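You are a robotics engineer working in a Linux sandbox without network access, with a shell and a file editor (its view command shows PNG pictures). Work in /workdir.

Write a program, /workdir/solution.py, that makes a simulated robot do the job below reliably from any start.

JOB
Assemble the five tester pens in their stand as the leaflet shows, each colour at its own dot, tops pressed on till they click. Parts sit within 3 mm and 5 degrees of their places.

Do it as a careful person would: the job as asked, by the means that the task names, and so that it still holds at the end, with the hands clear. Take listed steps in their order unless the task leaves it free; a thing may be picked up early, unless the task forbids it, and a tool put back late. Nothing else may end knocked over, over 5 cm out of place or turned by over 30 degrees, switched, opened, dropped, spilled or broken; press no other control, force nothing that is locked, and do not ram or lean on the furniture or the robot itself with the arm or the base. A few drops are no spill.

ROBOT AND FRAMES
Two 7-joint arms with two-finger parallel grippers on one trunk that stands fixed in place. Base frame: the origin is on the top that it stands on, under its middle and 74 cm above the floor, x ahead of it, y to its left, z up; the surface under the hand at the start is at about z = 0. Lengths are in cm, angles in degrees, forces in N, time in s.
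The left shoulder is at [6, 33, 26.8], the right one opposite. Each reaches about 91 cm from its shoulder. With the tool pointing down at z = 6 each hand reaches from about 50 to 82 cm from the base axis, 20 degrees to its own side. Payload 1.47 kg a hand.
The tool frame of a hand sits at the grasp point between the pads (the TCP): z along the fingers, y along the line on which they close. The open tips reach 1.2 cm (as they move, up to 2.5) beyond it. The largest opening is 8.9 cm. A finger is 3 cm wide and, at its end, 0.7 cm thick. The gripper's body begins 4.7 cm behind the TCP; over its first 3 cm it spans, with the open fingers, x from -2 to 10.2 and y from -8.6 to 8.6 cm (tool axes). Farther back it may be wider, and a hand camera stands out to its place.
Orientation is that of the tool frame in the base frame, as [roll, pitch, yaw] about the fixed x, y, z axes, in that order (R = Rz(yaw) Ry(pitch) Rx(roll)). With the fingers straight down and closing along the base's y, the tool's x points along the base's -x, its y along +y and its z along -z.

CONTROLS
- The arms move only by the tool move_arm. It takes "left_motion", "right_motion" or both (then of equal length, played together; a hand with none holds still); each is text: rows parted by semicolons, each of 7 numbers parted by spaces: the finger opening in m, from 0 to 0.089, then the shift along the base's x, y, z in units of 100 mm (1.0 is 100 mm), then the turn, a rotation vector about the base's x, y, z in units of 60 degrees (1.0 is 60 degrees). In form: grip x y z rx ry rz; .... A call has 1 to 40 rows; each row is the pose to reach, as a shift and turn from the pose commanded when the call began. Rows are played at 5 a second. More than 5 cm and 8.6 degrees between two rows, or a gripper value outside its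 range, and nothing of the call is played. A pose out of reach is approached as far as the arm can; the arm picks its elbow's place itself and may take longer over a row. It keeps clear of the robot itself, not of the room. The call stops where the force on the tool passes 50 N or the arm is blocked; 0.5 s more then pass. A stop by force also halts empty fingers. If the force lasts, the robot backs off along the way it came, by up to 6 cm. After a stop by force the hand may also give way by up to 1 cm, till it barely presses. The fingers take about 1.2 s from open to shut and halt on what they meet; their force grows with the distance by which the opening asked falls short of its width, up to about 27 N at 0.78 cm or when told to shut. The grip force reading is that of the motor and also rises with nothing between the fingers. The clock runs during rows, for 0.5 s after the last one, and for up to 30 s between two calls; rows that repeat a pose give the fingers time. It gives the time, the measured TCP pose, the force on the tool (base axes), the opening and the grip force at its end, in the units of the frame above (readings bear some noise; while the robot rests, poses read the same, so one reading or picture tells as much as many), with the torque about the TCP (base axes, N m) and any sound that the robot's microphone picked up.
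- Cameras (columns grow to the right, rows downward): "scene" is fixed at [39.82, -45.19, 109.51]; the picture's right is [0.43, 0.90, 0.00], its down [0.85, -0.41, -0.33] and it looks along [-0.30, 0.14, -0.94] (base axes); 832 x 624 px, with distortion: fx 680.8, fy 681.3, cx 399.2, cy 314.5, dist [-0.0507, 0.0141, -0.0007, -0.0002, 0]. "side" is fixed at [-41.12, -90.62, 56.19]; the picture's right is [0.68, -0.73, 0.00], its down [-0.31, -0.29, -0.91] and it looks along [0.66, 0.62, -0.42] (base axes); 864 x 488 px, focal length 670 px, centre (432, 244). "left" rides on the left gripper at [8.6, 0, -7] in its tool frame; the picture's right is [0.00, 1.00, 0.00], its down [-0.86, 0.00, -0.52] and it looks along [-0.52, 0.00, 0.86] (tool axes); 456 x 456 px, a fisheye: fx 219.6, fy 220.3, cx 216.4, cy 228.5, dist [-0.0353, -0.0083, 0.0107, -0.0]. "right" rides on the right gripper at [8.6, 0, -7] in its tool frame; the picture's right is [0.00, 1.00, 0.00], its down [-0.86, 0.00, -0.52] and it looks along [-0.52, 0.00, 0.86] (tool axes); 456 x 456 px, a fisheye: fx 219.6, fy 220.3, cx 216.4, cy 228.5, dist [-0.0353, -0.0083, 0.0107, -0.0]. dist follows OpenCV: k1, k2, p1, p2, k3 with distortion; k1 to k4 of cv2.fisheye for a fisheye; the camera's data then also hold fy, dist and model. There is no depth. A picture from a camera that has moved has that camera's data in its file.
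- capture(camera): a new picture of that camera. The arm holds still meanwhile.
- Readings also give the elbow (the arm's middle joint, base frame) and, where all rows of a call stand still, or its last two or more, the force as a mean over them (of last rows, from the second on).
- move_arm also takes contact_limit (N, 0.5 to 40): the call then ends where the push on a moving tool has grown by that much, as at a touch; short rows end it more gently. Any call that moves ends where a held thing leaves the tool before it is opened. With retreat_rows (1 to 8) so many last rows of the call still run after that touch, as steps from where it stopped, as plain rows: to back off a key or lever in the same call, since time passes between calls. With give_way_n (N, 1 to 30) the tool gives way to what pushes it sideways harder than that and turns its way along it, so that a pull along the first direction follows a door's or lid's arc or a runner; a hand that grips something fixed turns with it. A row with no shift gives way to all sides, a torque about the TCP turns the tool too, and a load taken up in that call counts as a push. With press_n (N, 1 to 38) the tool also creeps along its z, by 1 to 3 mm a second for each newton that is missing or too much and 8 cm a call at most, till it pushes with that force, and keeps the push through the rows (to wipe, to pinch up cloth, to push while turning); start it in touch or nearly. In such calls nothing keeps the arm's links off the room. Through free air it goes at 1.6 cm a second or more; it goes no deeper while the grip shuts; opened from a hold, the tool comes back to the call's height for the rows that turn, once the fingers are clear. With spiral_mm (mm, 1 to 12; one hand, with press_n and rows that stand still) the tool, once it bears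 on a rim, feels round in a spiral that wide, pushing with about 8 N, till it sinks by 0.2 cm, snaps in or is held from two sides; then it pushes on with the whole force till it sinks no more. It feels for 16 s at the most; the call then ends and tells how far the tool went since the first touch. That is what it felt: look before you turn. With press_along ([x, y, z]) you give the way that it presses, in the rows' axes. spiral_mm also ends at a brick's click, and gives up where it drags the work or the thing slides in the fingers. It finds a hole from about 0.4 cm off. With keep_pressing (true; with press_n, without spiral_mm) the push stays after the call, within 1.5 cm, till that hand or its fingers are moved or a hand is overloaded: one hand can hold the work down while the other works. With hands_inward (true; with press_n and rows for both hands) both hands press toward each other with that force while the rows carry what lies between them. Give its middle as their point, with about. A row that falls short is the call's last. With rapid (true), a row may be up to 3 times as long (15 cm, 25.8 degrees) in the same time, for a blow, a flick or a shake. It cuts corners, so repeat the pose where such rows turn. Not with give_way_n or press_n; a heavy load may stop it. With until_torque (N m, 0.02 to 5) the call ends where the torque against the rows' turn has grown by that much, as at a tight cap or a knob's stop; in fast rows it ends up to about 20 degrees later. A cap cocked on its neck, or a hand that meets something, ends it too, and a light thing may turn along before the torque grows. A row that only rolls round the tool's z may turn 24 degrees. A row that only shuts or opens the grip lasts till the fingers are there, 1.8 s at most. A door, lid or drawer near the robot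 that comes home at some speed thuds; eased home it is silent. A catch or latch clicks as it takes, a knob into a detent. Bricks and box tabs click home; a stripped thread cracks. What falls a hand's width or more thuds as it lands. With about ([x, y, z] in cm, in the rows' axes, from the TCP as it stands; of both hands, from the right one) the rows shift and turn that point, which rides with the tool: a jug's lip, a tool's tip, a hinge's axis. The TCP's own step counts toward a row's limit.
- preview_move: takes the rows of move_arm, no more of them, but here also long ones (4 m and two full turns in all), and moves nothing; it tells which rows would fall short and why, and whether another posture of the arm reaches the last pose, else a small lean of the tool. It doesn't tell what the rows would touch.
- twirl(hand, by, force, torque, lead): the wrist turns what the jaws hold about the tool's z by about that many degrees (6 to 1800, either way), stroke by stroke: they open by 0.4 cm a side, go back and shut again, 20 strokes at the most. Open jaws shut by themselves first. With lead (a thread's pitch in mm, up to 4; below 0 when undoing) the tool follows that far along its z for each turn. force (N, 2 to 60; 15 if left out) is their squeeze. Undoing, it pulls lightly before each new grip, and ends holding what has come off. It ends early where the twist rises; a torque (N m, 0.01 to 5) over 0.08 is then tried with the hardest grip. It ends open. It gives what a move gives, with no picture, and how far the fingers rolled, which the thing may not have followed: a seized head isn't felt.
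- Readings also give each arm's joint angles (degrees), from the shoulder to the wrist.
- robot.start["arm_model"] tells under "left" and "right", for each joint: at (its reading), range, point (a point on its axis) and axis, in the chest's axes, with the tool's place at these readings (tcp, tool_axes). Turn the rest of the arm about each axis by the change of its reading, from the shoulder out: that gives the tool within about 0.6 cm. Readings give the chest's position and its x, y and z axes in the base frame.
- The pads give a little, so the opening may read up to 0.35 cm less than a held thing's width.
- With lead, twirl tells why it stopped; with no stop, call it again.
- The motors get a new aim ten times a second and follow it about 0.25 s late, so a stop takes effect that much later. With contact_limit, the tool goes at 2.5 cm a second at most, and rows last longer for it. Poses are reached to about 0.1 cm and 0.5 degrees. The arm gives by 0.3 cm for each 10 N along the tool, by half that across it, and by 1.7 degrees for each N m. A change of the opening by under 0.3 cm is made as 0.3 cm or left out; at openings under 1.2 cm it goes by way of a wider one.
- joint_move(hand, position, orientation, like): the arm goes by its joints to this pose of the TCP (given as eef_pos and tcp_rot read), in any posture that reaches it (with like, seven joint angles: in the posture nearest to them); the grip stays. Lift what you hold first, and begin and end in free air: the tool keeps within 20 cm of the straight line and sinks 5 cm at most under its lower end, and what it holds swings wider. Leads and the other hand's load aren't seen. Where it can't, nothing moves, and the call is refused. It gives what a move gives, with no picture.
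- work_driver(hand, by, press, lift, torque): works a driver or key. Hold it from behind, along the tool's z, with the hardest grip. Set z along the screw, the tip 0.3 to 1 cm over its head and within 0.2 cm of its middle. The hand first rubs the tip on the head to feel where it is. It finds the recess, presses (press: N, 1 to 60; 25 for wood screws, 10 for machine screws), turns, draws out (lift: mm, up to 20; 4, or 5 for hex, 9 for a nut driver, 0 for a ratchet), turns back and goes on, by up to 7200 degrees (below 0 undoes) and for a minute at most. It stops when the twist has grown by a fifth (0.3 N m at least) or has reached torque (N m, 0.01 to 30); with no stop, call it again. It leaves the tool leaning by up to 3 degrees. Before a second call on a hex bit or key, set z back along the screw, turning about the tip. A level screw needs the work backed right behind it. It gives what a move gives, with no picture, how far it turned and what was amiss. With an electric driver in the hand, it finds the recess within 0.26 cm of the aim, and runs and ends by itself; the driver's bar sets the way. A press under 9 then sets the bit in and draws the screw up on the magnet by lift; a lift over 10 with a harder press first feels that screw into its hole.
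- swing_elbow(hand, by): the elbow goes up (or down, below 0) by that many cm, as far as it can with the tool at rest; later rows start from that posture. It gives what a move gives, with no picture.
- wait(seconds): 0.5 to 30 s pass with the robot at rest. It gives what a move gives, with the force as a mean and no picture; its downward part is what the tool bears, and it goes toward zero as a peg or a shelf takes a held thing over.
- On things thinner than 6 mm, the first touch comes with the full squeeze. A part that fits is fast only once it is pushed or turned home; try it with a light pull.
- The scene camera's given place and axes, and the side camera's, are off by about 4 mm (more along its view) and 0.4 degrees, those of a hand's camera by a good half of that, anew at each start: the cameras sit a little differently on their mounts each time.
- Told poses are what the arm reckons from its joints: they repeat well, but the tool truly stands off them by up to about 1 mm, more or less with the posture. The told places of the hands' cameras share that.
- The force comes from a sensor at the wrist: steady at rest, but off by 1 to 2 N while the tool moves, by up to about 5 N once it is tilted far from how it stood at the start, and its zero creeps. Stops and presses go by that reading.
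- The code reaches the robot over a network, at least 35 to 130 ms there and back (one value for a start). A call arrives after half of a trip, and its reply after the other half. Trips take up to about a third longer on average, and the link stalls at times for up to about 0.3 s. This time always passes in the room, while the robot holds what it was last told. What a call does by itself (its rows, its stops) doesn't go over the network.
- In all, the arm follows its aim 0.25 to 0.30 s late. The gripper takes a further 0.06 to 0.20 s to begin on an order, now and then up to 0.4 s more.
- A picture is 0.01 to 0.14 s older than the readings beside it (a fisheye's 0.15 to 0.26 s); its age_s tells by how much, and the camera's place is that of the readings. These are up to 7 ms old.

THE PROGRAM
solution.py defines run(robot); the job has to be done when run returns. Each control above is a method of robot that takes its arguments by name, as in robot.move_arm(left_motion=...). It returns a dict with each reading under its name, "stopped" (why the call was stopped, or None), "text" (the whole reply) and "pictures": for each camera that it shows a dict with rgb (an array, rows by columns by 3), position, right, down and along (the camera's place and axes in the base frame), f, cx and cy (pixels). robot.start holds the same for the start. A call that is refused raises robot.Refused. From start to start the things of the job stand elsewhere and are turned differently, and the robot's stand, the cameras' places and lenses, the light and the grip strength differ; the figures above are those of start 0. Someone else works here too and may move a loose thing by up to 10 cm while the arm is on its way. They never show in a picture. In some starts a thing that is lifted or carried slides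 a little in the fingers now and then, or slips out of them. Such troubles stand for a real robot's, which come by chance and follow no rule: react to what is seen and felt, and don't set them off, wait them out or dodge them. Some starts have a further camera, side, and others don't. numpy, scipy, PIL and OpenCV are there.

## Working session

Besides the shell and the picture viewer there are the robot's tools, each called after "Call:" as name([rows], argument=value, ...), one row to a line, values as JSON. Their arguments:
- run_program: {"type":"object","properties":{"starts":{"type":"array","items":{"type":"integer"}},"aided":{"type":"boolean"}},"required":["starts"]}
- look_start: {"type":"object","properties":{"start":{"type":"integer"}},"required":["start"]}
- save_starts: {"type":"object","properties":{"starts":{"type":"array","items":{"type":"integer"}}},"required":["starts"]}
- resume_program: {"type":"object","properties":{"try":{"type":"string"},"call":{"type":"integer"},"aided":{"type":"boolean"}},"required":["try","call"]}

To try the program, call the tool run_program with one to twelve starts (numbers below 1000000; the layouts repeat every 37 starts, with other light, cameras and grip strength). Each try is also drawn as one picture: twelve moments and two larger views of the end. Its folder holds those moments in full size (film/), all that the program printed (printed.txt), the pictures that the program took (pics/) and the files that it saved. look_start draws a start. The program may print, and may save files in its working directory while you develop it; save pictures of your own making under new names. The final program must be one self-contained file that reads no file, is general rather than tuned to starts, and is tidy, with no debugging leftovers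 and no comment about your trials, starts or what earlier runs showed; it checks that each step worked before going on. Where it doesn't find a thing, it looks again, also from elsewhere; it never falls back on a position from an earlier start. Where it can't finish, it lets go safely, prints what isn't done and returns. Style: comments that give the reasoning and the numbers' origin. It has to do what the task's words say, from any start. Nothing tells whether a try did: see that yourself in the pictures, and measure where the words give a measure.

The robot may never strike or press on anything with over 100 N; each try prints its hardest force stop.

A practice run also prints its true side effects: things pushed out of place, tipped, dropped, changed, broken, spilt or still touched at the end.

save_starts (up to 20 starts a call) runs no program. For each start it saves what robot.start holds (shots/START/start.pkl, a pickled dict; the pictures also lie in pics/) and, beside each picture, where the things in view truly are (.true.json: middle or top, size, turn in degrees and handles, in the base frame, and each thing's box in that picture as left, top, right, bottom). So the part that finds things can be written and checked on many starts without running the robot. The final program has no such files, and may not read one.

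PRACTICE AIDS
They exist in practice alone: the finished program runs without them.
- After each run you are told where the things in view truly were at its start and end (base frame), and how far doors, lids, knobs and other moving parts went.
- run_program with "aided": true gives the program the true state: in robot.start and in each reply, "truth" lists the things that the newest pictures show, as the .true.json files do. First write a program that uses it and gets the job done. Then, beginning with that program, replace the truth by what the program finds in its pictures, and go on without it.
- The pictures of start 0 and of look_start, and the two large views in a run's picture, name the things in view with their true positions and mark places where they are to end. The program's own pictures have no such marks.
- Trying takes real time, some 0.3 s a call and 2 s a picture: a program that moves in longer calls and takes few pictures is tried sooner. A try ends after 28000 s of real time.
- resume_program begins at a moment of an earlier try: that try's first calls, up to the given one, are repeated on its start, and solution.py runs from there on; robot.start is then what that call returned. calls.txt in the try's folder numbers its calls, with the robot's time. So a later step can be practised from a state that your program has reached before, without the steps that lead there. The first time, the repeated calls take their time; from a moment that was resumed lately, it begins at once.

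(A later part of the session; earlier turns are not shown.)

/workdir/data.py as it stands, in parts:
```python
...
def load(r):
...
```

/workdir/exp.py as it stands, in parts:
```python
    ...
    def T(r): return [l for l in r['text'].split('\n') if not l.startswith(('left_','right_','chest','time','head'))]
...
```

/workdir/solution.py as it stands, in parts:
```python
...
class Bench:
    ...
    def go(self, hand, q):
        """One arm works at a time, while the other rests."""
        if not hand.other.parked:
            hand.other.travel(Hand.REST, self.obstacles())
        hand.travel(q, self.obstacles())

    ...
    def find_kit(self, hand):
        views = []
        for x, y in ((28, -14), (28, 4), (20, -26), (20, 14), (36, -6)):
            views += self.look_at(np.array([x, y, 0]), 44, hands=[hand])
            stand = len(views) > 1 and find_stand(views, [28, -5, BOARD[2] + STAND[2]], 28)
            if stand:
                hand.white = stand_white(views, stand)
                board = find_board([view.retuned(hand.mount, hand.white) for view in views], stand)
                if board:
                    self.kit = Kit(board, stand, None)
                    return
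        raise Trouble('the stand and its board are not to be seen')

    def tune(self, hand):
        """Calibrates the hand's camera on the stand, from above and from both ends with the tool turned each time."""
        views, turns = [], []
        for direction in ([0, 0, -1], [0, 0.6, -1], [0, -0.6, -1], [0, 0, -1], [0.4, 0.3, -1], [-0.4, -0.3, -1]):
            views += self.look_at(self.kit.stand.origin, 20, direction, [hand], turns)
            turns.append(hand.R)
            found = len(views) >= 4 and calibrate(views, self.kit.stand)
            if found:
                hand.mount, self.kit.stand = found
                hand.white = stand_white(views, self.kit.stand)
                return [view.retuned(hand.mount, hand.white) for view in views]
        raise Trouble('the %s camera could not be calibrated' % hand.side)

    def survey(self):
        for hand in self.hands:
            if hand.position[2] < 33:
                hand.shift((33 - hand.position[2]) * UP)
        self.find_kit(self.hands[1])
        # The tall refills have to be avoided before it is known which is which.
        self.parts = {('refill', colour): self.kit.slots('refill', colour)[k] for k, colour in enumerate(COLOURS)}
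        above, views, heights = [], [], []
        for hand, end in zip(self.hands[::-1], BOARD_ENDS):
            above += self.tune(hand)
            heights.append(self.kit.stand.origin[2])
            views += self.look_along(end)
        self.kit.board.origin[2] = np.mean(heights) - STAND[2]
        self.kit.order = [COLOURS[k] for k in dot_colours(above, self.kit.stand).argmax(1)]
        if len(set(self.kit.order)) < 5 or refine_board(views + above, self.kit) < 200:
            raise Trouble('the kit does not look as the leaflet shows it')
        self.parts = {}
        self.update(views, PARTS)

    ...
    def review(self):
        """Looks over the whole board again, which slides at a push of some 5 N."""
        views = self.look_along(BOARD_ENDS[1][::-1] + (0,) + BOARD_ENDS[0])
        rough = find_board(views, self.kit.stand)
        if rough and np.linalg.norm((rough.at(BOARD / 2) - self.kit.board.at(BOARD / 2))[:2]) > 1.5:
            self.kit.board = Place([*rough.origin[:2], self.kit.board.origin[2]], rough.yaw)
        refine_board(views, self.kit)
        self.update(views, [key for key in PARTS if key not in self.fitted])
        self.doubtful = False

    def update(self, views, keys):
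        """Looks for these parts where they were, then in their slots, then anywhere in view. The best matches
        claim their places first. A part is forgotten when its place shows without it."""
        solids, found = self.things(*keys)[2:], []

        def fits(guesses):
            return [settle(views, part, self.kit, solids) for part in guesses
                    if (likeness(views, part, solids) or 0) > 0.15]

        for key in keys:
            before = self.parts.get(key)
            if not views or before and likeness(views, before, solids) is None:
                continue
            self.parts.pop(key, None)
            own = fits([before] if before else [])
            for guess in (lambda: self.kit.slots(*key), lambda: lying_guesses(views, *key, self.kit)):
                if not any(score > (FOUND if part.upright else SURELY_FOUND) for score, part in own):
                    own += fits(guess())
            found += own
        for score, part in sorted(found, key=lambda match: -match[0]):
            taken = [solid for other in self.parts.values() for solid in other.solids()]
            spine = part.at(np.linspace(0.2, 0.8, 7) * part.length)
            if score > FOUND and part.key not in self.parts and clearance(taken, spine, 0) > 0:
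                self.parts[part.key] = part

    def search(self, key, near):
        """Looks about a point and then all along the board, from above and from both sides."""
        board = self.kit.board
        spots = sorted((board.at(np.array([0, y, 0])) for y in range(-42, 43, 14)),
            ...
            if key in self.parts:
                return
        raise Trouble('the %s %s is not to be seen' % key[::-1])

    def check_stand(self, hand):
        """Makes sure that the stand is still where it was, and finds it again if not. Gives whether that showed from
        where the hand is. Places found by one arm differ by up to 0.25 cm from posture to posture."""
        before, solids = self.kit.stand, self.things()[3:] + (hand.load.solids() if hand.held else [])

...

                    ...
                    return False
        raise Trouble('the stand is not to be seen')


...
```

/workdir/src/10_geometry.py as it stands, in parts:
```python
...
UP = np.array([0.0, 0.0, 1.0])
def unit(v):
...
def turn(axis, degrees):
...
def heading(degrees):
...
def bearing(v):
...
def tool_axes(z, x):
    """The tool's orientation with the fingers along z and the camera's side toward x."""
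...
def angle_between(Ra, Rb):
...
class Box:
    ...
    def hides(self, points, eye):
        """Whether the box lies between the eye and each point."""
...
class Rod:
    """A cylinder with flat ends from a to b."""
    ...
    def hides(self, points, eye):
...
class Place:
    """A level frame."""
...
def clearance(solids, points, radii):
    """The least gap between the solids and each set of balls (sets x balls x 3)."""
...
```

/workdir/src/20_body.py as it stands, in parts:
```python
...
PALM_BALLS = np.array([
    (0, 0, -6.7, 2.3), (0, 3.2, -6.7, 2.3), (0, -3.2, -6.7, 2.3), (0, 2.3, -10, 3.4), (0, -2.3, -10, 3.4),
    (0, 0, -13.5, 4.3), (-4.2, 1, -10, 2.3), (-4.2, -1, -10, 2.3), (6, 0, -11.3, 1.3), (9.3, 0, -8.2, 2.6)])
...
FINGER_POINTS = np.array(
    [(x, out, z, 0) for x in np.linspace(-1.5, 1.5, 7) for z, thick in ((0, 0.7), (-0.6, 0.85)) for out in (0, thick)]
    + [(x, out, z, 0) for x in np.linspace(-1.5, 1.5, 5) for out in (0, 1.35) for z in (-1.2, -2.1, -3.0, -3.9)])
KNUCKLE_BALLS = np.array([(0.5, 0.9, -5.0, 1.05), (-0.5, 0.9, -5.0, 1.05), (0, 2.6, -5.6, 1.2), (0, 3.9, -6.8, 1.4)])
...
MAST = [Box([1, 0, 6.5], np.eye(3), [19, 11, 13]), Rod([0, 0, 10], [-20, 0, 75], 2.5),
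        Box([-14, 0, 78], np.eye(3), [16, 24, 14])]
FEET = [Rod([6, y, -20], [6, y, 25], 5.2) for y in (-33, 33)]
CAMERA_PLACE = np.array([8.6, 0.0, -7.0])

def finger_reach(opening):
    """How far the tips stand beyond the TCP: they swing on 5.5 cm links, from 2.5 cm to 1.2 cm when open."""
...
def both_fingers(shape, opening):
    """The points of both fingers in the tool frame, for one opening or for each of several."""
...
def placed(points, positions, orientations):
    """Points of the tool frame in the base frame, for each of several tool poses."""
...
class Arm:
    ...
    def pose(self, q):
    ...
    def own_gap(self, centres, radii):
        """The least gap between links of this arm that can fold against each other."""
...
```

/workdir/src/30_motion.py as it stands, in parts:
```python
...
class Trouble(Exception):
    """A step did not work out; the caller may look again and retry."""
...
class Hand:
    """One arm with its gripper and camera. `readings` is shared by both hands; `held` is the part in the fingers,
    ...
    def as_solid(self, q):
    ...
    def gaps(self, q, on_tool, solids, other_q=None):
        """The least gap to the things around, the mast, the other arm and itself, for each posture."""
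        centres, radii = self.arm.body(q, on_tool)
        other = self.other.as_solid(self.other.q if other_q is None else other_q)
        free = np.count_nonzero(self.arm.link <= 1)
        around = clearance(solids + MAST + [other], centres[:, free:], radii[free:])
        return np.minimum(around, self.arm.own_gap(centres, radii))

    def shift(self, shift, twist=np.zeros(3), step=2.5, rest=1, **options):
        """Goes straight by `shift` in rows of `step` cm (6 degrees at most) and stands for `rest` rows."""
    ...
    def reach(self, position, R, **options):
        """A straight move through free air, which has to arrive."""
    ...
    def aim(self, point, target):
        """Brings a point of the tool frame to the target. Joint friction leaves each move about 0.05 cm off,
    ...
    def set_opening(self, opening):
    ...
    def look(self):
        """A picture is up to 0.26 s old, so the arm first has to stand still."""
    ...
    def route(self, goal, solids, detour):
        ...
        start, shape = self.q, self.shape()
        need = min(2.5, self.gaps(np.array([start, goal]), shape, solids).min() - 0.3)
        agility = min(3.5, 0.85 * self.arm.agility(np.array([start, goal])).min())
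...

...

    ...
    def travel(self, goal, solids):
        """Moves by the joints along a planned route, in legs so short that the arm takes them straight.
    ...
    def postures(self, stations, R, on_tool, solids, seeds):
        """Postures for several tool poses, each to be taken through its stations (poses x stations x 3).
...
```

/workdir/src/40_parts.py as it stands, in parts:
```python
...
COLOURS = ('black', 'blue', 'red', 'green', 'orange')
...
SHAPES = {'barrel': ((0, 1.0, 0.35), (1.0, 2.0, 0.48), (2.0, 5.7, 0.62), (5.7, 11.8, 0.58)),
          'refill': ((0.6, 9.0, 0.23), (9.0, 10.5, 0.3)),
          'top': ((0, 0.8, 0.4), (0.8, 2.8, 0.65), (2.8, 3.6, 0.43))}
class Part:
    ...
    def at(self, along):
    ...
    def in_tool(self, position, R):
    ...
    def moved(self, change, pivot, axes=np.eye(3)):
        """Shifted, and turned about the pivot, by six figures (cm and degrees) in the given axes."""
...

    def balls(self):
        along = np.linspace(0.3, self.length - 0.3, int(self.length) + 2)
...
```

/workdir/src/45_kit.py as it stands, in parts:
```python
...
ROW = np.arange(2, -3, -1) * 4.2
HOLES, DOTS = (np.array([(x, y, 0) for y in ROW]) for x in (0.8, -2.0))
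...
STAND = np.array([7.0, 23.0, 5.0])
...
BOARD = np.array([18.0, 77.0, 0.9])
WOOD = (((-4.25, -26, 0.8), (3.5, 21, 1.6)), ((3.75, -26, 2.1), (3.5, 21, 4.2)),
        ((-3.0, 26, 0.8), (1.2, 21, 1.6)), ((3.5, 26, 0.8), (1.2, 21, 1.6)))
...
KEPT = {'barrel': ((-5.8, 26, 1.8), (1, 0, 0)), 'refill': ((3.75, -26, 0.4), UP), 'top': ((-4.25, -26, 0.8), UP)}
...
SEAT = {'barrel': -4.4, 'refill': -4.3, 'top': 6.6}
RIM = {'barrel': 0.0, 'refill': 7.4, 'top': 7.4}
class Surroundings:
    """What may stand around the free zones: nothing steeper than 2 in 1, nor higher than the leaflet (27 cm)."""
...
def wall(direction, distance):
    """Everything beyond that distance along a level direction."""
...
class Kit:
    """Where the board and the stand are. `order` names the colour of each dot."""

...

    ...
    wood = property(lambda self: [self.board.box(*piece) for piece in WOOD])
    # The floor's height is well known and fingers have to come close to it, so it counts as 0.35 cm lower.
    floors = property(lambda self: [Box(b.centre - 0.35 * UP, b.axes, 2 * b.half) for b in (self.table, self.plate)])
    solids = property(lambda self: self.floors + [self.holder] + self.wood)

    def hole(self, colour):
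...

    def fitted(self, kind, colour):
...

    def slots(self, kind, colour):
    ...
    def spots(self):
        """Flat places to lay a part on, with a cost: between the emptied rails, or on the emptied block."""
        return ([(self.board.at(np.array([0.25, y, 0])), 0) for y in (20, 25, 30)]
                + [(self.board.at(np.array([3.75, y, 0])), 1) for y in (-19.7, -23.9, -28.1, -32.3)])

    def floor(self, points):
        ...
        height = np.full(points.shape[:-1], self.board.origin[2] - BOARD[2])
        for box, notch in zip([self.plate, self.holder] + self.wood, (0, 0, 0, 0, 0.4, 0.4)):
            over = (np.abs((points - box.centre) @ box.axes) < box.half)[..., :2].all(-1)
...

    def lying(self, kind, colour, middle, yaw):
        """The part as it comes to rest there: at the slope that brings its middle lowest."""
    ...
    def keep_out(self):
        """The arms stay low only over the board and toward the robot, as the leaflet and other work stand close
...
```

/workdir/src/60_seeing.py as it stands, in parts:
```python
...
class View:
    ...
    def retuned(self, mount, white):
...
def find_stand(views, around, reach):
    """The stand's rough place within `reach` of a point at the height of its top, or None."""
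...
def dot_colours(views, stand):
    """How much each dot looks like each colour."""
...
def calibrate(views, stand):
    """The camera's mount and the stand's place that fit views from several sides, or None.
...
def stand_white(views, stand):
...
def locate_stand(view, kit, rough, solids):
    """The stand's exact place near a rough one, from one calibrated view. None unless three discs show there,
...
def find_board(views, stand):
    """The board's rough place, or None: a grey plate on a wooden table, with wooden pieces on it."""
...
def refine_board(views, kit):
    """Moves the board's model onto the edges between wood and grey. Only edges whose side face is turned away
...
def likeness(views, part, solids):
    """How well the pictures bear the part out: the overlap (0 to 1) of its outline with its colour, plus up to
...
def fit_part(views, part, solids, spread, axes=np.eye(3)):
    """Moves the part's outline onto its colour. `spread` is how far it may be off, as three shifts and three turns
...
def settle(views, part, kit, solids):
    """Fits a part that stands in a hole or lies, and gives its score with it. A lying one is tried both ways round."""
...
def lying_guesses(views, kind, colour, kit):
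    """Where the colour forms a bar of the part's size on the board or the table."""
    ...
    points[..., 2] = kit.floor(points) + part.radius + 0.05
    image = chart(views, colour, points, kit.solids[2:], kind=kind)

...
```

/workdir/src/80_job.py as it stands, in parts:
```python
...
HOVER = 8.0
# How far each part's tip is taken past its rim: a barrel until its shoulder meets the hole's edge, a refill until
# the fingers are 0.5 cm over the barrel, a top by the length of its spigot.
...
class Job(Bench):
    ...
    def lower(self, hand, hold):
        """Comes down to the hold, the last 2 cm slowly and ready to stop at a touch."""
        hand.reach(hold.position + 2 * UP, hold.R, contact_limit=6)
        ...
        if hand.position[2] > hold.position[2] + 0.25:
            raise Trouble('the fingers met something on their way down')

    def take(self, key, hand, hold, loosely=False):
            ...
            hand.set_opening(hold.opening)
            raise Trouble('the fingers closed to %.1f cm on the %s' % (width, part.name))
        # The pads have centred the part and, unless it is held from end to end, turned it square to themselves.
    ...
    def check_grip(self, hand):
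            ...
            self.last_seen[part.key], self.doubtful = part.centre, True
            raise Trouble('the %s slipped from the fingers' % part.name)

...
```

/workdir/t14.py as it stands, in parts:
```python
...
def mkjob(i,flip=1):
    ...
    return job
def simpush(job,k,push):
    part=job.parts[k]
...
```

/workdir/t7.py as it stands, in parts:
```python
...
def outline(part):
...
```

```bash
cd /workdir; cp -r src src_026; rm src/55_pushes.py
python3 - <<'P'
import re
def sub(f,a,b,n=1):
    s=open(f).read(); assert s.count(a)>=1,(f,a); open(f,'w').write(s.replace(a,b) if n==0 else s.replace(a,b,n))
sub('src/20_body.py','''FEET = [Rod([6, y, -20], [6, y, 25], 5.2) for y in (-33, 33)]
''','''# The room that the robot itself keeps free of its grippers around each arm's foot (from preview_move).
FEET = [Rod([6, y, -20], [6, y, top], radius) for y in (-33, 33) for top, radius in ((9.5, 8.0), (25, 7.2))]
''')
sub('src/30_motion.py','''        """The least gap to the things around, the mast, the other arm and itself, for each posture."""
        centres, radii = self.arm.body(q, on_tool)
        other = self.other.as_solid(self.other.q if other_q is None else other_q)
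        free = np.count_nonzero(self.arm.link <= 1)
        around = clearance(solids + MAST + [other], centres[:, free:], radii[free:])
        return np.minimum(around, self.arm.own_gap(centres, radii))
''','''        """The least gap to the things around, the mast, the other arm and itself, for each posture. The robot
        halts some way off its own body, so those gaps count as less."""
        centres, radii = self.arm.body(q, on_tool)
        other = self.other.as_solid(self.other.q if other_q is None else other_q)
        free = np.count_nonzero(self.arm.link <= 1)
        around, body = (clearance(these, centres[:, free:], radii[free:]) for these in (solids, MAST + [other]))
        return np.min([around, body - 1.5, self.arm.own_gap(centres, radii) - 0.7], 0)
''')
sub('src/30_motion.py','need = min(2.5,','need = min(2.2,')
sub('src/45_kit.py','''    # The floor's height is well known and fingers have to come close to it, so it counts as 0.35 cm lower.
    floors = property(lambda self: [Box(b.centre - 0.35 * UP, b.axes, 2 * b.half) for b in (self.table, self.plate)])
    solids = property(lambda self: self.floors + [self.holder] + self.wood)
''','''    walls = property(lambda self: [self.holder] + self.wood)
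    solids = property(lambda self: [self.table, self.plate] + self.walls)
''')
sub('src/45_kit.py','''        """Flat places to lay a part on, with a cost: between the emptied rails, or on the emptied block."""
        return ([(self.board.at(np.array([0.25, y, 0])), 0) for y in (20, 25, 30)]
                + [(self.board.at(np.array([3.75, y, 0])), 1) for y in (-19.7, -23.9, -28.1, -32.3)])
''','''        """Flat places to lay a part on: on the table by the rack's end of the board, or between the emptied rails."""
        return self.board.at(np.array([(x, -42.5, 0) for x in (-4, 1, 6)] + [(0.25, y, 0) for y in (21, 26, 31)]))
''')
sub('src/45_kit.py','zip([self.plate, self.holder] + self.wood,','zip([self.plate] + self.walls,')
sub('src/60_seeing.py','kit.solids[2:], kind=kind','kit.walls, kind=kind')
sub('src/40_parts.py','''    def balls(self):''','''    def outline(self):
        """Points round a lying part as it is seen from above, counted from its middle."""
        aside = unit(np.cross(UP, self.axis))
        return np.array([self.at(s) + k * r * aside for a, b, r in SHAPES[self.kind] for s in np.linspace(a, b, 5)
                         for k in (-1, 1)]) - self.centre

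    def balls(self):''')
P
cat > src/50_holds.py <<'E'
# ---------------------------------------------------------------- ways to hold a part

# Holds with the pads on the part's sides, from which it can be fitted. The fingers lean from square to its axis
# (0 degrees) toward its upper end (90); their leading corner lies `along` the axis and `depth` past it. A lying
# part has to be stood up, and a lean near 45 shares that quarter turn between taking and fitting.
# Each row: lean, along, depth, cost (how much less sure it is than the best).
SQUARE = {('barrel', False): ((40, 6.9, 1.1, 0), (50, 6.7, 1.1, 0.2), (30, 7.3, 1.0, 0.1), (40, 11.3, 1.2, 0.5),
                              (40, 7.0, 0.48, 2), (25, 7.4, 0.48, 2), (10, 7.7, 0.48, 2)),
          ('barrel', True): ((90, 9.6, 1.5, 0), (70, 10.0, 1.1, 0.5), (50, 10.6, 1.1, 1)),
          ('refill', False): ((30, 10.2, 0.22, 0), (15, 10.4, 0.22, 0), (0, 11.5, 0.22, 0)),
          ('refill', True): ((90, 9.1, 1.5, 0), (70, 9.5, 1.0, 0.7), (50, 9.9, 0.9, 1.5)),
          ('top', False): ((30, 2.5, 0.55, 0), (38, 2.3, 0.55, 0.2), (45, 2.3, 0.55, 0.5), (22, 2.8, 0.55, 0.2),
                           (0, 3.9, 0.55, 0.3)),
          ('top', True): ((90, 1.4, 1.5, 0), (75, 1.9, 1.1, 0.5), (60, 2.4, 1.1, 1))}
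# Gaps below the first figure rule a pose out; the second covers what seeing and moving are commonly off by.
LEAST_GAP, GOOD_GAP = 0.12, 0.4
# Among lying parts the fingers come down to 0.1 cm over the floor. Leaning ones need less room there.
FLOOR_GAP = 0.1
LEANS = np.outer((1, -1), (0.1, 10, 18, 25, 32, 40)).ravel()


class Hold:
    """A tool pose at a part, with the opening to come with and the one at which the fingers should meet it.
    Holds of one `style` have the part in the same place in the hand."""

    def __init__(self, part, position, R, opening, width, cost, style=None):
        self.part, self.position, self.R = part, position, R
        self.opening, self.width, self.cost, self.style = opening, width, cost, style

    held = property(lambda self: self.part.in_tool(self.position, self.R))

    def following(self, part):
        """The same hold on the part as it is seen to lie now."""
        swing = turn(UP, bearing(part.axis) - bearing(self.part.axis))
        position = part.centre + swing @ (self.position - self.part.centre)
        return Hold(part, position, swing @ self.R, self.opening, self.width, self.cost, self.style)

    def resembles(self, other):
        """Within 1.5 cm and 25 degrees."""
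        return np.linalg.norm(self.position - other.position) < 1.5 and np.sum(self.R * other.R) > 2.81


def square_holds(part):
    width = 2 * part.radius
    if part.upright:
        normals = [unit(np.cross(part.axis, heading(a))) for a in range(0, 360, 15)]
    else:
        normals = [unit(UP - part.axis * part.axis[2])]
    holds = []
    for (lean, along, depth, cost), flip in itertools.product(SQUARE[part.kind, part.upright], (1, -1)):
        c, s = np.cos(np.radians(lean)), np.sin(np.radians(lean))
        for normal in normals:
            R = tool_axes(-c * normal - s * part.axis, flip * (c * part.axis - s * normal))
            position = part.at(along) - depth * normal - R @ [1.5 * flip, 0, finger_reach(width)]
            holds.append(Hold(part, position, R, width + 1.0, width, cost, (lean, along, flip)))
    return holds


def on_corner(corner, yaw, lean, opening):
    """Tool poses with the fingers' low corners about these points, leaning by `lean` toward the heading `yaw`.
    A negative lean does the same with the hand turned half round."""
    side = np.where(np.signbit(lean), -1, 1)[:, None]
    c, s = np.cos(np.radians(lean))[:, None], np.abs(np.sin(np.radians(lean)))[:, None]
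    z, x = -c * UP - s * heading(yaw), side * (c * heading(yaw) - s * UP)
    return corner - 1.5 * side * x - finger_reach(opening)[:, None] * z, np.stack([x, np.cross(z, x), z], -1)


def on_pad(along, lean, height):
    """How far inside a leaning pad's edges a point lies, at this height over its low corner and this far along
    the way it leans."""
    lean = np.radians(np.abs(lean))
    return np.minimum(along + np.minimum(height / np.tan(lean), 3 * np.cos(lean)), height * np.tan(lean) - along)


def loose_holds(part):
    """Holds that are only good for lifting a lying part out of a corner. The fingers may close at any slant to
    its axis: it then turns between the pads until they meet its sides, or it is held from end to end."""
    yaw, lean, middle = (v.ravel() for v in np.meshgrid(np.arange(0, 360, 5), LEANS, np.arange(-3, 1, 0.1)))
    along, across = heading(yaw) @ part.outline().T + middle[:, None], heading(yaw + 90) @ part.outline().T
    slant = np.degrees(np.arcsin(np.abs(heading(yaw + 90) @ part.axis).clip(0, 1)))
    depth = part.radius - FLOOR_GAP
    inside, centred = on_pad(along, lean[:, None], depth), on_pad(middle, lean, depth)
    # Its middle should meet the pads, the more so the more it has to turn. At a steep slant both far corners must too.
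    corners = np.minimum(*(np.where(v > v.max(1, keepdims=True) - 0.12, inside, -1).max(1) for v in (across, -across)))
    margin = np.where(slant > 40, np.minimum(corners, centred), centred + 0.5 - slant / 45)
    passed = on_pad(along, lean[:, None], 2 * depth) > -0.3
    low, high = np.where(passed, across, 0).min(1), np.where(passed, across, 0).max(1)
    width = np.where(slant > 70, high - low, 2 * part.radius)
    corner = part.centre + heading(yaw + 90) * (low + high)[:, None] / 2 - heading(yaw) * middle[:, None] - depth * UP
    position, R = on_corner(corner, yaw, lean, width)
    cost = np.abs(lean) / 40 + np.minimum(slant / 45, 0.3 + (90 - slant) / 30) + 3 * np.maximum(0, 0.9 - margin)
    return [Hold(part, position[k], R[k], high[k] - low[k] + 0.7, width[k], cost[k], (yaw[k] // 30, lean[k]))
            for k in np.nonzero(margin > 0.3)[0]]


def pad_pushes(point, way, depth):
    """Tool poses that push along the way with one finger's pad, whose low corner is `depth` under the point.
    The hand is open and tilted so that its other finger passes some 2 cm higher, over whatever lies ahead."""
    holds = []
    for (opening, tilt), side in itertools.product(((8.5, 14), (5.0, 24)), (90, -90)):
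        lean, middle = (v.ravel() for v in np.meshgrid(LEANS, np.arange(-3, 1, 0.15)))
        yaw, lifted = np.full(len(lean), bearing(way) + side), turn(np.cross(way, UP), tilt)
        position, R = on_corner(unit(way) * opening / 2, yaw, lean, np.full(len(lean), opening))
        corner = point - heading(yaw) * middle[:, None] + (0.7 * np.sin(np.radians(tilt)) - depth) * UP
        margin = on_pad(middle, lean, depth)
        cost = np.abs(lean) / 40 + tilt / 20 + 2 * np.maximum(0, 1.2 - margin)
        holds += [Hold(None, corner[k] + lifted @ position[k], lifted @ R[k], opening, opening, cost[k])
                  for k in np.nonzero(margin > 0.2)[0]]
    return holds


def gripper_gaps(positions, R, openings, widths, solids):
    """The least gap from the gripper to the solids, as it comes down from above and closes, for each pose."""
    finger = np.vstack([FINGER_POINTS, KNUCKLE_BALLS])
    tips = finger[finger[:, 2] == 0]
    palm = PALM_BALLS + [0, 0, 0, 0.4]
    gaps, live = np.full(len(R), 9.0), np.arange(len(R))
    for shape, opening, rise in ((tips, openings, 0), (tips, widths, 0), (palm, None, 0), (finger, openings, 0),
                                 (finger, widths, 0), (finger, openings, 1.5), (finger, openings, 4), (palm, None, 4)):
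        if not len(live):
            break
        balls = shape if opening is None else both_fingers(shape, opening[live])
        points = placed(balls, positions[live] + rise * UP, R[live])
        middle = points.mean((0, 1))
        span = np.linalg.norm(points - middle, axis=-1).max() + balls[..., 3].max()
        near = [solid for solid in solids if solid.distance(middle) < span + 1]
        gaps[live] = np.minimum(gaps[live], clearance(near, points, balls[..., 3]))
        live = live[gaps[live] > LEAST_GAP]
    return gaps


def clear_holds(holds, solids, shifts=(0,)):
    """Those of the holds that keep clear of the solids at each of the shifts, the narrow ones at a higher cost,
    best first."""
    if not holds:
        return []
    positions, *rest = (np.array([getattr(hold, name) for hold in holds])
                        for name in ('position', 'R', 'opening', 'width'))
    gaps = np.min([gripper_gaps(positions + shift, *rest, solids + FEET) for shift in shifts], 0)
    for hold, gap in zip(holds, gaps):
        hold.cost += 8 * max(0, GOOD_GAP - gap) + 0.5 * max(0, 1 - gap)
    return sorted((hold for hold, gap in zip(holds, gaps) if gap > LEAST_GAP), key=lambda hold: hold.cost)


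def standing_holds(held, tip, width):
    """Tool poses that stand the held part (tool frame) upright with its tip there, one for each 15 degrees."""
    part = held.placed(tip, UP)
    own = tool_axes(held.axis, [0, 1, 0])
    turns = [tool_axes(UP, heading(a)) @ own.T for a in range(0, 360, 15)]
    return [Hold(part, tip - R @ held.tip, R, width + 0.8, width, 0) for R in turns]


def lying_holds(held, R, kit, spot, width):
    """Tool poses that lay the held part flat on the spot, tilted as by R, one for each 15 degrees."""
    holds = []
    for turned in (turn(UP, a) @ R for a in range(0, 360, 15)):
        part = kit.lying(*held.key, spot, bearing(turned @ held.axis))
        if abs(part.axis[2]) < 0.05:
            holds.append(Hold(part, part.centre - turned @ held.centre, turned, width + 1.0, width, 0))
    return holds
E
cat > src/70_bench.py <<'E'
# ---------------------------------------------------------------- knowing where things are

# Scores (see likeness) of parts that are there run from 0.55 up; shadows and holes stay below 0.45.
FOUND, SURELY_FOUND = 0.48, 0.7
# Until the kit is found the arms keep high, and within the room that they start in.
UNSEEN_ROOM = [Surroundings(), wall([1, 0, 0], 55), Box([68, 92, 0], np.eye(3), [100, 100, 400]), wall([0, 1, 0], 62)]
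# Places along the board over which the right and the left hand look.
BOARD_ENDS = (-17, -27, -38), (21, 31)
PARTS = list(itertools.product(SHAPES, COLOURS))


def pen(colour):
    return [(kind, colour) for kind in SHAPES]


class Bench:
    """The kit and the parts as last seen, and the looking that keeps them up to date. Parts go by (kind, colour).
    `unsure` are those to look at closely before reaching for them, `upright` the pens that were stood straight,
    and `doubtful` says that the whole board needs another look."""

    def __init__(self, robot):
        readings = dict(robot.start)
        self.hands = left, right = [Hand(robot, side, readings) for side in ('left', 'right')]
        left.other, right.other = right, left
        self.kit, self.parts, self.last_seen, self.doubtful = None, {}, {}, False
        self.fitted, self.unsure, self.upright = set(), set(), set()

    def things(self, *but):
        """What stands on the board and the table, without the given parts."""
        return self.kit.walls + [solid for key, part in self.parts.items() if key not in but for solid in part.solids()]

    def obstacles(self, *but):
        return [self.kit.table, self.kit.plate] + self.things(*but) + self.kit.keep_out() if self.kit else UNSEEN_ROOM

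    def around(self, part, *but):
        """The obstacles for fingers at this part. What it lies on counts as 0.35 cm lower, as that height is well
        known and the fingertips have to come close to it."""
        floor = 0 if part.upright else part.centre[2] - part.radius + 0.2
        return [Box(solid.centre - 0.35 * UP, solid.axes, 2 * solid.half)
                if isinstance(solid, Box) and solid.centre[2] + solid.half[2] < floor else solid
                for solid in self.obstacles(*but)]

    def lying_near(self, point, reach):
        return [key for key, part in self.parts.items()
                if not part.upright and np.linalg.norm((part.centre - point)[:2]) < reach]

    def go(self, hand, q):
        """One arm works at a time, while the other rests."""
        if not hand.other.parked:
            hand.other.travel(Hand.REST, self.obstacles())
        hand.travel(q, self.obstacles())

    def look_at(self, points, distance, direction=-UP, hands=None, unlike=()):
        """A view of the points along about that direction, if possible with the hand that is at work and with the
        tool turned unlike the given orientations. They show clear of the fingers, above the picture's middle."""
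        points, sight = np.atleast_2d(points), tool_axes([-0.3, 0, 0.95], [1, 0, 0])
        swerves = [np.zeros(3)], [0.35 * heading(a) for a in range(0, 360, 90)]
        for hand, swerve in itertools.product(hands or sorted(self.hands, key=lambda hand: hand.parked), swerves):
            directions = np.repeat(unit(unit(direction) + swerve), 24, 0)
            R = np.array([tool_axes(d, heading(15 * k) + 1e-3 * UP) @ sight.T for k, d in enumerate(directions)])
            eyes = points.mean(0) - distance * directions
            q, cost = hand.postures((eyes - R @ CAMERA_PLACE)[:, None], R, hand.shape() + [0, 0, 0, 1.5],
                                    self.obstacles(), 8)
            hidden = np.array([sum(solid.hides(points, eye).sum() for solid in self.kit.walls) if self.kit else 0
                               for eye in eyes])
            novelty = np.array([min([90] + [angle_between(r, u) for u in unlike]) for r in R])
            cost = cost + np.linalg.norm(q - hand.q, axis=-1) / 150 + (hidden - novelty / 30)[:, None]
            if np.isfinite(cost.min()):
                self.go(hand, q[np.unravel_index(cost.argmin(), cost.shape)])
                return [hand.look()]
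        return []

    def look_along(self, places):
        return [view for y in places for view in self.look_at(self.kit.board.at(np.array([-0.5, y, 0])), 24)]

    def find_kit(self, hand):
        views = []
        for x, y in ((28, -14), (28, 4), (20, -26), (20, 14), (36, -6)):
            views += self.look_at(np.array([x, y, 0]), 44, hands=[hand])
            stand = len(views) > 1 and find_stand(views, [28, -5, BOARD[2] + STAND[2]], 28)
            if stand:
                hand.white = stand_white(views, stand)
                board = find_board([view.retuned(hand.mount, hand.white) for view in views], stand)
                if board:
                    self.kit = Kit(board, stand, None)
                    return
        raise Trouble('the stand and its board are not to be seen')

    def tune(self, hand):
        """Calibrates the hand's camera on the stand, from above and from both ends with the tool turned each time."""
        views, turns = [], []
        for direction in ([0, 0, -1], [0, 0.6, -1], [0, -0.6, -1], [0, 0, -1], [0.4, 0.3, -1], [-0.4, -0.3, -1]):
            views += self.look_at(self.kit.stand.origin + 0.1 * UP, 20, direction, [hand], turns)
            turns.append(hand.R)
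            found = len(views) >= 4 and calibrate(views, self.kit.stand)
            if found:
                hand.mount, self.kit.stand = found
                hand.white = stand_white(views, self.kit.stand)
                return [view.retuned(hand.mount, hand.white) for view in views]
        raise Trouble('the %s camera could not be calibrated' % hand.side)

    def survey(self):
        for hand in self.hands:
            if hand.position[2] < 33:
                hand.shift((33 - hand.position[2]) * UP)
        self.find_kit(self.hands[1])
        # The tall refills have to be avoided before it is known which is which.
        self.parts = {('refill', colour): self.kit.slots('refill', colour)[k] for k, colour in enumerate(COLOURS)}
        above, views, heights = [], [], []
        for hand, end in zip(self.hands[::-1], BOARD_ENDS):
            above += self.tune(hand)
            heights.append(self.kit.stand.origin[2])
            views += self.look_along(end)
        self.kit.board.origin[2] = np.mean(heights) - STAND[2]
        self.kit.order = [COLOURS[k] for k in dot_colours(above, self.kit.stand).argmax(1)]
        if len(set(self.kit.order)) < 5 or refine_board(views + above, self.kit) < 200:
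            raise Trouble('the kit does not look as the leaflet shows it')
        self.parts = {}
        self.update(views, PARTS)

    def review(self):
        """Looks over the whole board again, which slides at a push of some 5 N."""
        views = self.look_along(BOARD_ENDS[1][::-1] + (0,) + BOARD_ENDS[0])
        rough = find_board(views, self.kit.stand)
        if rough and np.linalg.norm((rough.at(BOARD / 2) - self.kit.board.at(BOARD / 2))[:2]) > 1:
            self.kit.board = Place([*rough.origin[:2], self.kit.board.origin[2]], rough.yaw)
        refine_board(views, self.kit)
        self.find_stand_again()
        self.update(views, [key for key in PARTS if key not in self.fitted])
        self.doubtful = False

    def update(self, views, keys):
        """Looks for these parts where they were, then in their slots, then anywhere in view. The best matches
        claim their places first. A part is forgotten when its place shows without it."""
        solids, found = self.things(*keys), []

        def fits(guesses):
            return [settle(views, part, self.kit, solids) for part in guesses
                    if (likeness(views, part, solids) or 0) > 0.15]

        for key in keys:
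            before = self.parts.get(key)
            if not views or before and likeness(views, before, solids) is None:
                continue
            if before:
                self.last_seen[key] = self.parts.pop(key).centre
            own = fits([before] if before else [])
            for guess in (lambda: self.kit.slots(*key), lambda: lying_guesses(views, *key, self.kit)):
                if not any(score > (FOUND if part.upright else SURELY_FOUND) for score, part in own):
                    own += fits(guess())
            found += own
        for score, part in sorted(found, key=lambda match: -match[0]):
            taken = [solid for other in self.parts.values() for solid in other.solids()]
            spine = part.at(np.linspace(0.2, 0.8, 7) * part.length)
            if score > FOUND and part.key not in self.parts and clearance(taken, spine, 0) > 0:
                self.parts[part.key] = part
                if part.kind == 'top' and not part.upright:
                    self.unsure.add(part.key)

    def search(self, key):
        """Looks where the part was last and then all along the board, from above and from both sides."""
        board = self.kit.board
        near = self.last_seen.get(key, board.at(np.array(KEPT[key[0]][0])))
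        spots = sorted((board.at(np.array([0, y, 0])) for y in range(-42, 43, 14)),
                       key=lambda spot: np.linalg.norm(spot - near))
        for lean, spot in itertools.product((0, 0.5, -0.4), [near * [1, 1, 0]] + spots):
            self.update(self.look_at(spot + 6 * lean * board.axes[:, 0], 26, lean * board.axes[:, 0] - UP), [key])
            if key in self.parts:
                return
        raise Trouble('the %s %s is not to be seen' % key[::-1])

    def inspect(self, key):
        """Makes sure of a part's place. Which way round a top lies shows reliably only from about 18 cm."""
        for _ in range(3):
            if key not in self.parts:
                self.search(key)
            part = self.parts[key]
            spine = part.at(np.array([0.1, 0.5, 0.9]) * part.length)
            distance, direction = (24, 0.4 * self.kit.board.axes[:, 1] - UP) if part.upright else (18, -UP)
            self.update(self.look_at(spine, distance, direction), [key])
            if key in self.parts and np.linalg.norm(self.parts[key].centre - part.centre) < 3:
                self.unsure.discard(key)
                return
        raise Trouble('the %s does not show plainly' % part.name)

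    def glance(self, hand, part):
        """The part's exact place as seen from just above it, where the arm's own errors cancel out; None if the
        picture says that it is gone. A thin or standing part scores low from so near."""
        views, solids = [hand.look()], self.things(part.key)
        seen = fit_part(views, part, solids, (0.12, 0.12, 0, 0, 0, 0) if part.upright else (0.2, 0.2, 0, 0, 0, 3))
        score = likeness(views, seen, solids)
        if score is None:
            return part
        there = score > (0.18 if part.upright or part.kind == 'refill' else 0.42)
        return seen if there and np.linalg.norm(seen.centre - part.centre) < 0.6 else None

    def rise_of(self, key, views):
        """How far above its seat a fitted part shows, or None where it doesn't show there."""
        seat, solids = self.kit.fitted(*key), self.things(*pen(key[1]))
        scores = {rise: likeness(views, seat.placed(seat.tip + rise * UP, UP), solids) or 0 for rise in (0, 0.6, 1.2, 2)}
        rise = max(scores, key=scores.get)
        return rise if scores[rise] > 0.4 else None

    def stand_in(self, view):
        solids = self.things()[1:] + [solid for hand in self.hands if hand.held for solid in hand.load.solids()]
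        return locate_stand(view, self.kit, self.kit.stand, solids)

    def unmoved(self, stand):
        """Places found by one arm differ by up to 0.25 cm from posture to posture."""
        return stand and np.linalg.norm(stand.at(HOLES) - self.kit.stand.at(HOLES), axis=1).max() < 0.35

    def find_stand_again(self, hands=None):
        """Leaves the stand's place as it is if a view bears it out, else takes the mean of three."""
        before, found = self.kit.stand, []
        for direction in ([0.3, 0, -1], [0.3, 0.5, -1], [0.3, -0.5, -1], [0, 0, -1], [0, 0.5, -1], [0, -0.5, -1]):
            for view in self.look_at(before.origin + 0.1 * UP, 26, before.axes @ direction, hands):
                stand = self.stand_in(view) or locate_stand(view, self.kit, find_stand([view], before.origin, 12), ())
                if self.unmoved(stand):
                    return
                found += [stand] if stand else []
            if len(found) == 3:
                break
        if not found:
            raise Trouble('the stand is not to be seen')
        self.kit.stand = Place(np.mean([stand.origin for stand in found], 0),
                               bearing(sum(stand.axes[:, 0] for stand in found)))
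        self.parts.update({key: self.kit.fitted(*key) for key in self.fitted})
        self.doubtful, self.upright = True, set()
E
cat > src/80_handling.py <<'E'
# ---------------------------------------------------------------- reaching, taking and moving parts

HOVER = 8.0
# How far each part's tip is taken past its rim: a barrel until its shoulder meets the hole's edge, a refill until
# the fingers are 0.5 cm over the barrel, a top by the length of its spigot.
DEPTH = {'barrel': 1.8, 'refill': 8.6, 'top': 0.8}


class Option(collections.namedtuple('Option', 'cost hand hold q')):
    """A hand's posture above a hold."""

    @property
    def effort(self):
        """The cost with the way there, and with the other arm's way to its rest."""
        return self.cost + np.linalg.norm(self.q - self.hand.q) / 150 + 1.5 * (not self.hand.other.parked)


def easiest(options):
    return min(options, key=lambda option: option.effort, default=None)


class Handling(Bench):
    """`aimed` are the holds gone to in the present step, and `shunned` those of steps that failed."""

    def __init__(self, robot):
        super().__init__(robot)
        self.aimed, self.shunned, self.taken = [], [], None
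        self.setbacks, self.board_slid = collections.Counter(), 0

    def options(self, hands, holds, rise, solids, way=None):
        """The postures from which a hand can come down by `rise` to one of the holds, and go on along the way."""
        found, shifts = [], [rise * UP, np.zeros(3)] + ([] if way is None else [way])
        for hand in hands if holds else ():
            q, cost = hand.postures(np.array([hold.position + shifts for hold in holds]),
                                    np.array([hold.R for hold in holds]), PALM_BALLS, solids, 8)
            cost += [[hold.cost + 1.5 * sum(map(hold.resembles, self.shunned))] for hold in holds]
            found += [Option(cost[i, j], hand, holds[i], q[i, j]) for i, j in zip(*np.nonzero(np.isfinite(cost)))]
        return found

    def visit(self, option, what):
        """Brings the option's hand above its hold."""
        if option is None:
            raise Trouble('no hand gets to the ' + what)
        _, hand, hold, q = option
        self.aimed.append(hold)
        if not hand.held:
            hand.set_opening(hold.opening)
        self.go(hand, q)
        self.check_grip(hand)
        return hand, hold

    def fittings(self, hand, held, width):
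        """The options for bringing the held part to full depth in its place."""
        kind, colour = held.key
        solids = self.obstacles(held.key, *self.fitted.intersection(pen(colour)))
        holds = standing_holds(held, self.kit.hole(colour) + (RIM[kind] - DEPTH[kind]) * UP, width)
        return self.options([hand], clear_holds(holds, solids), DEPTH[kind] + 5, solids)

    def plan(self, part, holds, to_fit):
        """The best option for taking the part, or None. With `to_fit`, the hand must be able to go on to the stand."""
        solids, styles, best = self.around(part, part.key), {}, None
        for hold in clear_holds(holds, solids):
            styles.setdefault(hold.style, []).append(hold)
        for hand, group in itertools.product(sorted(self.hands, key=lambda hand: hand.parked), styles.values()):
            bound = best.effort if best else np.inf
            if Option(group[0].cost, hand, None, hand.q).effort > bound:
                continue
            starts = [start for start in self.options([hand], group[:24], HOVER, solids) if start.effort < bound]
            if starts and to_fit:
                ends = self.fittings(hand, group[0].held, group[0].width)
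                q = np.array([start.q for start in starts])
                onward = np.min([np.full(len(q), np.inf)]
                                + [end.cost + np.linalg.norm(q - end.q, axis=1) / 150 for end in ends], 0)
                starts = [start._replace(cost=start.cost + more) for start, more in zip(starts, onward)]
            best = easiest(start for start in starts if start.effort < bound) or best
        return best

    def lower(self, hand, hold):
        """Comes down to the hold, the last 2 cm slowly and ready to stop at a touch."""
        hand.reach(hold.position + 2 * UP, hold.R, contact_limit=6)
        hand.aim(np.zeros(3), hold.position + 2 * UP)
        hand.shift(hold.position - hand.position, step=0.4, contact_limit=4)
        if hand.position[2] > hold.position[2] + 0.25:
            raise Trouble('the fingers met something on their way down')

    def take(self, option, loosely=False):
        """Takes and lifts the option's part. It is looked at once more first, as it may have been moved meanwhile;
        after two setbacks it has been inspected from elsewhere, and that counts for more."""
        hand, hold = self.visit(option, option.hold.part.name)
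        part = self.glance(hand, hold.part) or self.setbacks[hold.part.key] >= 2 and hold.part
        if not part:
            raise Trouble('the %s is not where it was' % hold.part.name)
        self.taken = hold = hold.following(part)
        self.unsure.update(set(self.lying_near(part.centre, 5)) if part.kind == 'top' else ())
        self.lower(hand, hold)
        held = part.in_tool(hand.position, hand.R)
        # The full squeeze comes at 0.78 cm under the part's width.
        hand.set_opening(0 if loosely else max(hold.width - 0.9, 0))
        least, most = (0.3, part.length + 0.4) if loosely else (hold.width - 0.35, hold.width + 0.3)
        if not least < hand.width < most:
            width = hand.width
            hand.set_opening(hold.opening)
            raise Trouble('the fingers closed to %.1f cm on the %s' % (width, part.name))
        # The pads have centred the part and, unless it is held from end to end, turned it square to themselves.
        axis = held.axis if hand.width > 2 else unit(held.axis * [1, 0, 1])
        hand.held = held.placed(held.centre * [1, 0, 1] - axis * held.length / 2, axis)
        hand.grip, hand.heard = (0.55 if loosely else hand.width), ''
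        del self.parts[part.key]
        hand.shift(HOVER * UP)
        self.check_grip(hand)

    def check_grip(self, hand):
        if hand.held and hand.width < hand.grip - 0.25:
            part, hand.held = hand.load, None
            self.last_seen[part.key] = part.centre
            self.unsure.update(self.lying_near(part.centre, 8))
            self.upright.clear()
            raise Trouble('the %s slipped from the fingers' % part.name)

    def let_go(self, hand, part, opening, rise):
        hand.set_opening(opening)
        hand.held, self.parts[part.key] = None, part
        hand.shift(rise * UP)

    def set_down(self, option):
        """Lowers the held part to the option's hold until it touches, and leaves it there."""
        hand, hold = self.visit(option, 'place for the part that it holds')
        hand.reach(hold.position + 5 * UP, hold.R, contact_limit=6)
        hand.aim(np.zeros(3), hold.position + 5 * UP)
        hand.shift(hold.position - 0.1 * UP - hand.position, step=0.3, contact_limit=2.5)
        self.unsure.add(hold.part.key)
        self.let_go(hand, hold.part, max(hold.opening, hand.width + 0.6), HOVER)

    def put_back(self, hand):
        self.set_down(easiest(self.options([hand], [self.taken], HOVER, self.around(self.taken.part))))

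    def lay_down(self, hand):
        """Lays the held part on a free spot, turned so that it can be taken for fitting."""
        handiest, rated = [], []
        for spot in self.kit.spots():
            holds = lying_holds(hand.held, self.taken.R, self.kit, spot, hand.width)
            if holds and not self.lying_near(spot, hand.held.length + 2):
                solids = self.around(holds[0].part)
                options = self.options([hand], clear_holds(holds, solids), HOVER, solids)
                handiest += filter(None, (easiest(o for o in options if o.hold is hold) for hold in holds[::2]))
        for option in sorted(handiest, key=lambda option: option.effort)[:16]:
            then = self.plan(option.hold.part, square_holds(option.hold.part), True)
            rated.append(option._replace(cost=option.cost + (then.cost if then else 20)))
        self.set_down(easiest(rated))

    def move_out(self, key):
        """Lifts a lying part out of a corner and lays it where it can be taken properly."""
        part = self.parts[key]
        option = not part.upright and self.plan(part, loose_holds(part), False)
        if option:
            self.take(option, loosely=True)
            self.lay_down(option.hand)
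        return bool(option)

    def pushes(self, point, way, depth, before, along):
        """The options for pushing at a point, clear of the solids `before` at first and of those `along` the way."""
        holds = clear_holds(clear_holds(pad_pushes(point, way, depth), before), along, np.outer((0.33, 0.67, 1), way))
        return self.options(self.hands, holds[:60], HOVER, along, way)

    def push(self, option, way, force):
        """Gives how far the hand got."""
        hand, hold = self.visit(option, 'place to push at')
        self.lower(hand, hold)
        hand.shift(way, step=0.3, contact_limit=force)
        gone = (hand.position - hold.position) @ unit(way)
        hand.shift(-0.3 * unit(way))
        hand.shift(HOVER * UP, contact_limit=8)
        return gone

    def sweep(self, key):
        """Pushes parts that lie too close to each other and to the walls toward a place with room for the fingers,
        2.8 cm round one's middle. It goes 6 cm at a time, since they turn and roll on the way."""
        keys, steps, ways = self.lying_near(self.parts[key].centre, 7), np.arange(2, 24, 0.5), {}
        for last, direction in itertools.product(map(self.parts.get, keys), heading(self.kit.board.yaw + np.arange(4) * 90)):
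            ahead = [part for part in map(self.parts.get, keys) if (part.centre - last.centre) @ direction > -0.5
                     and abs(np.cross(part.centre - last.centre, direction)[2]) < 2.8]
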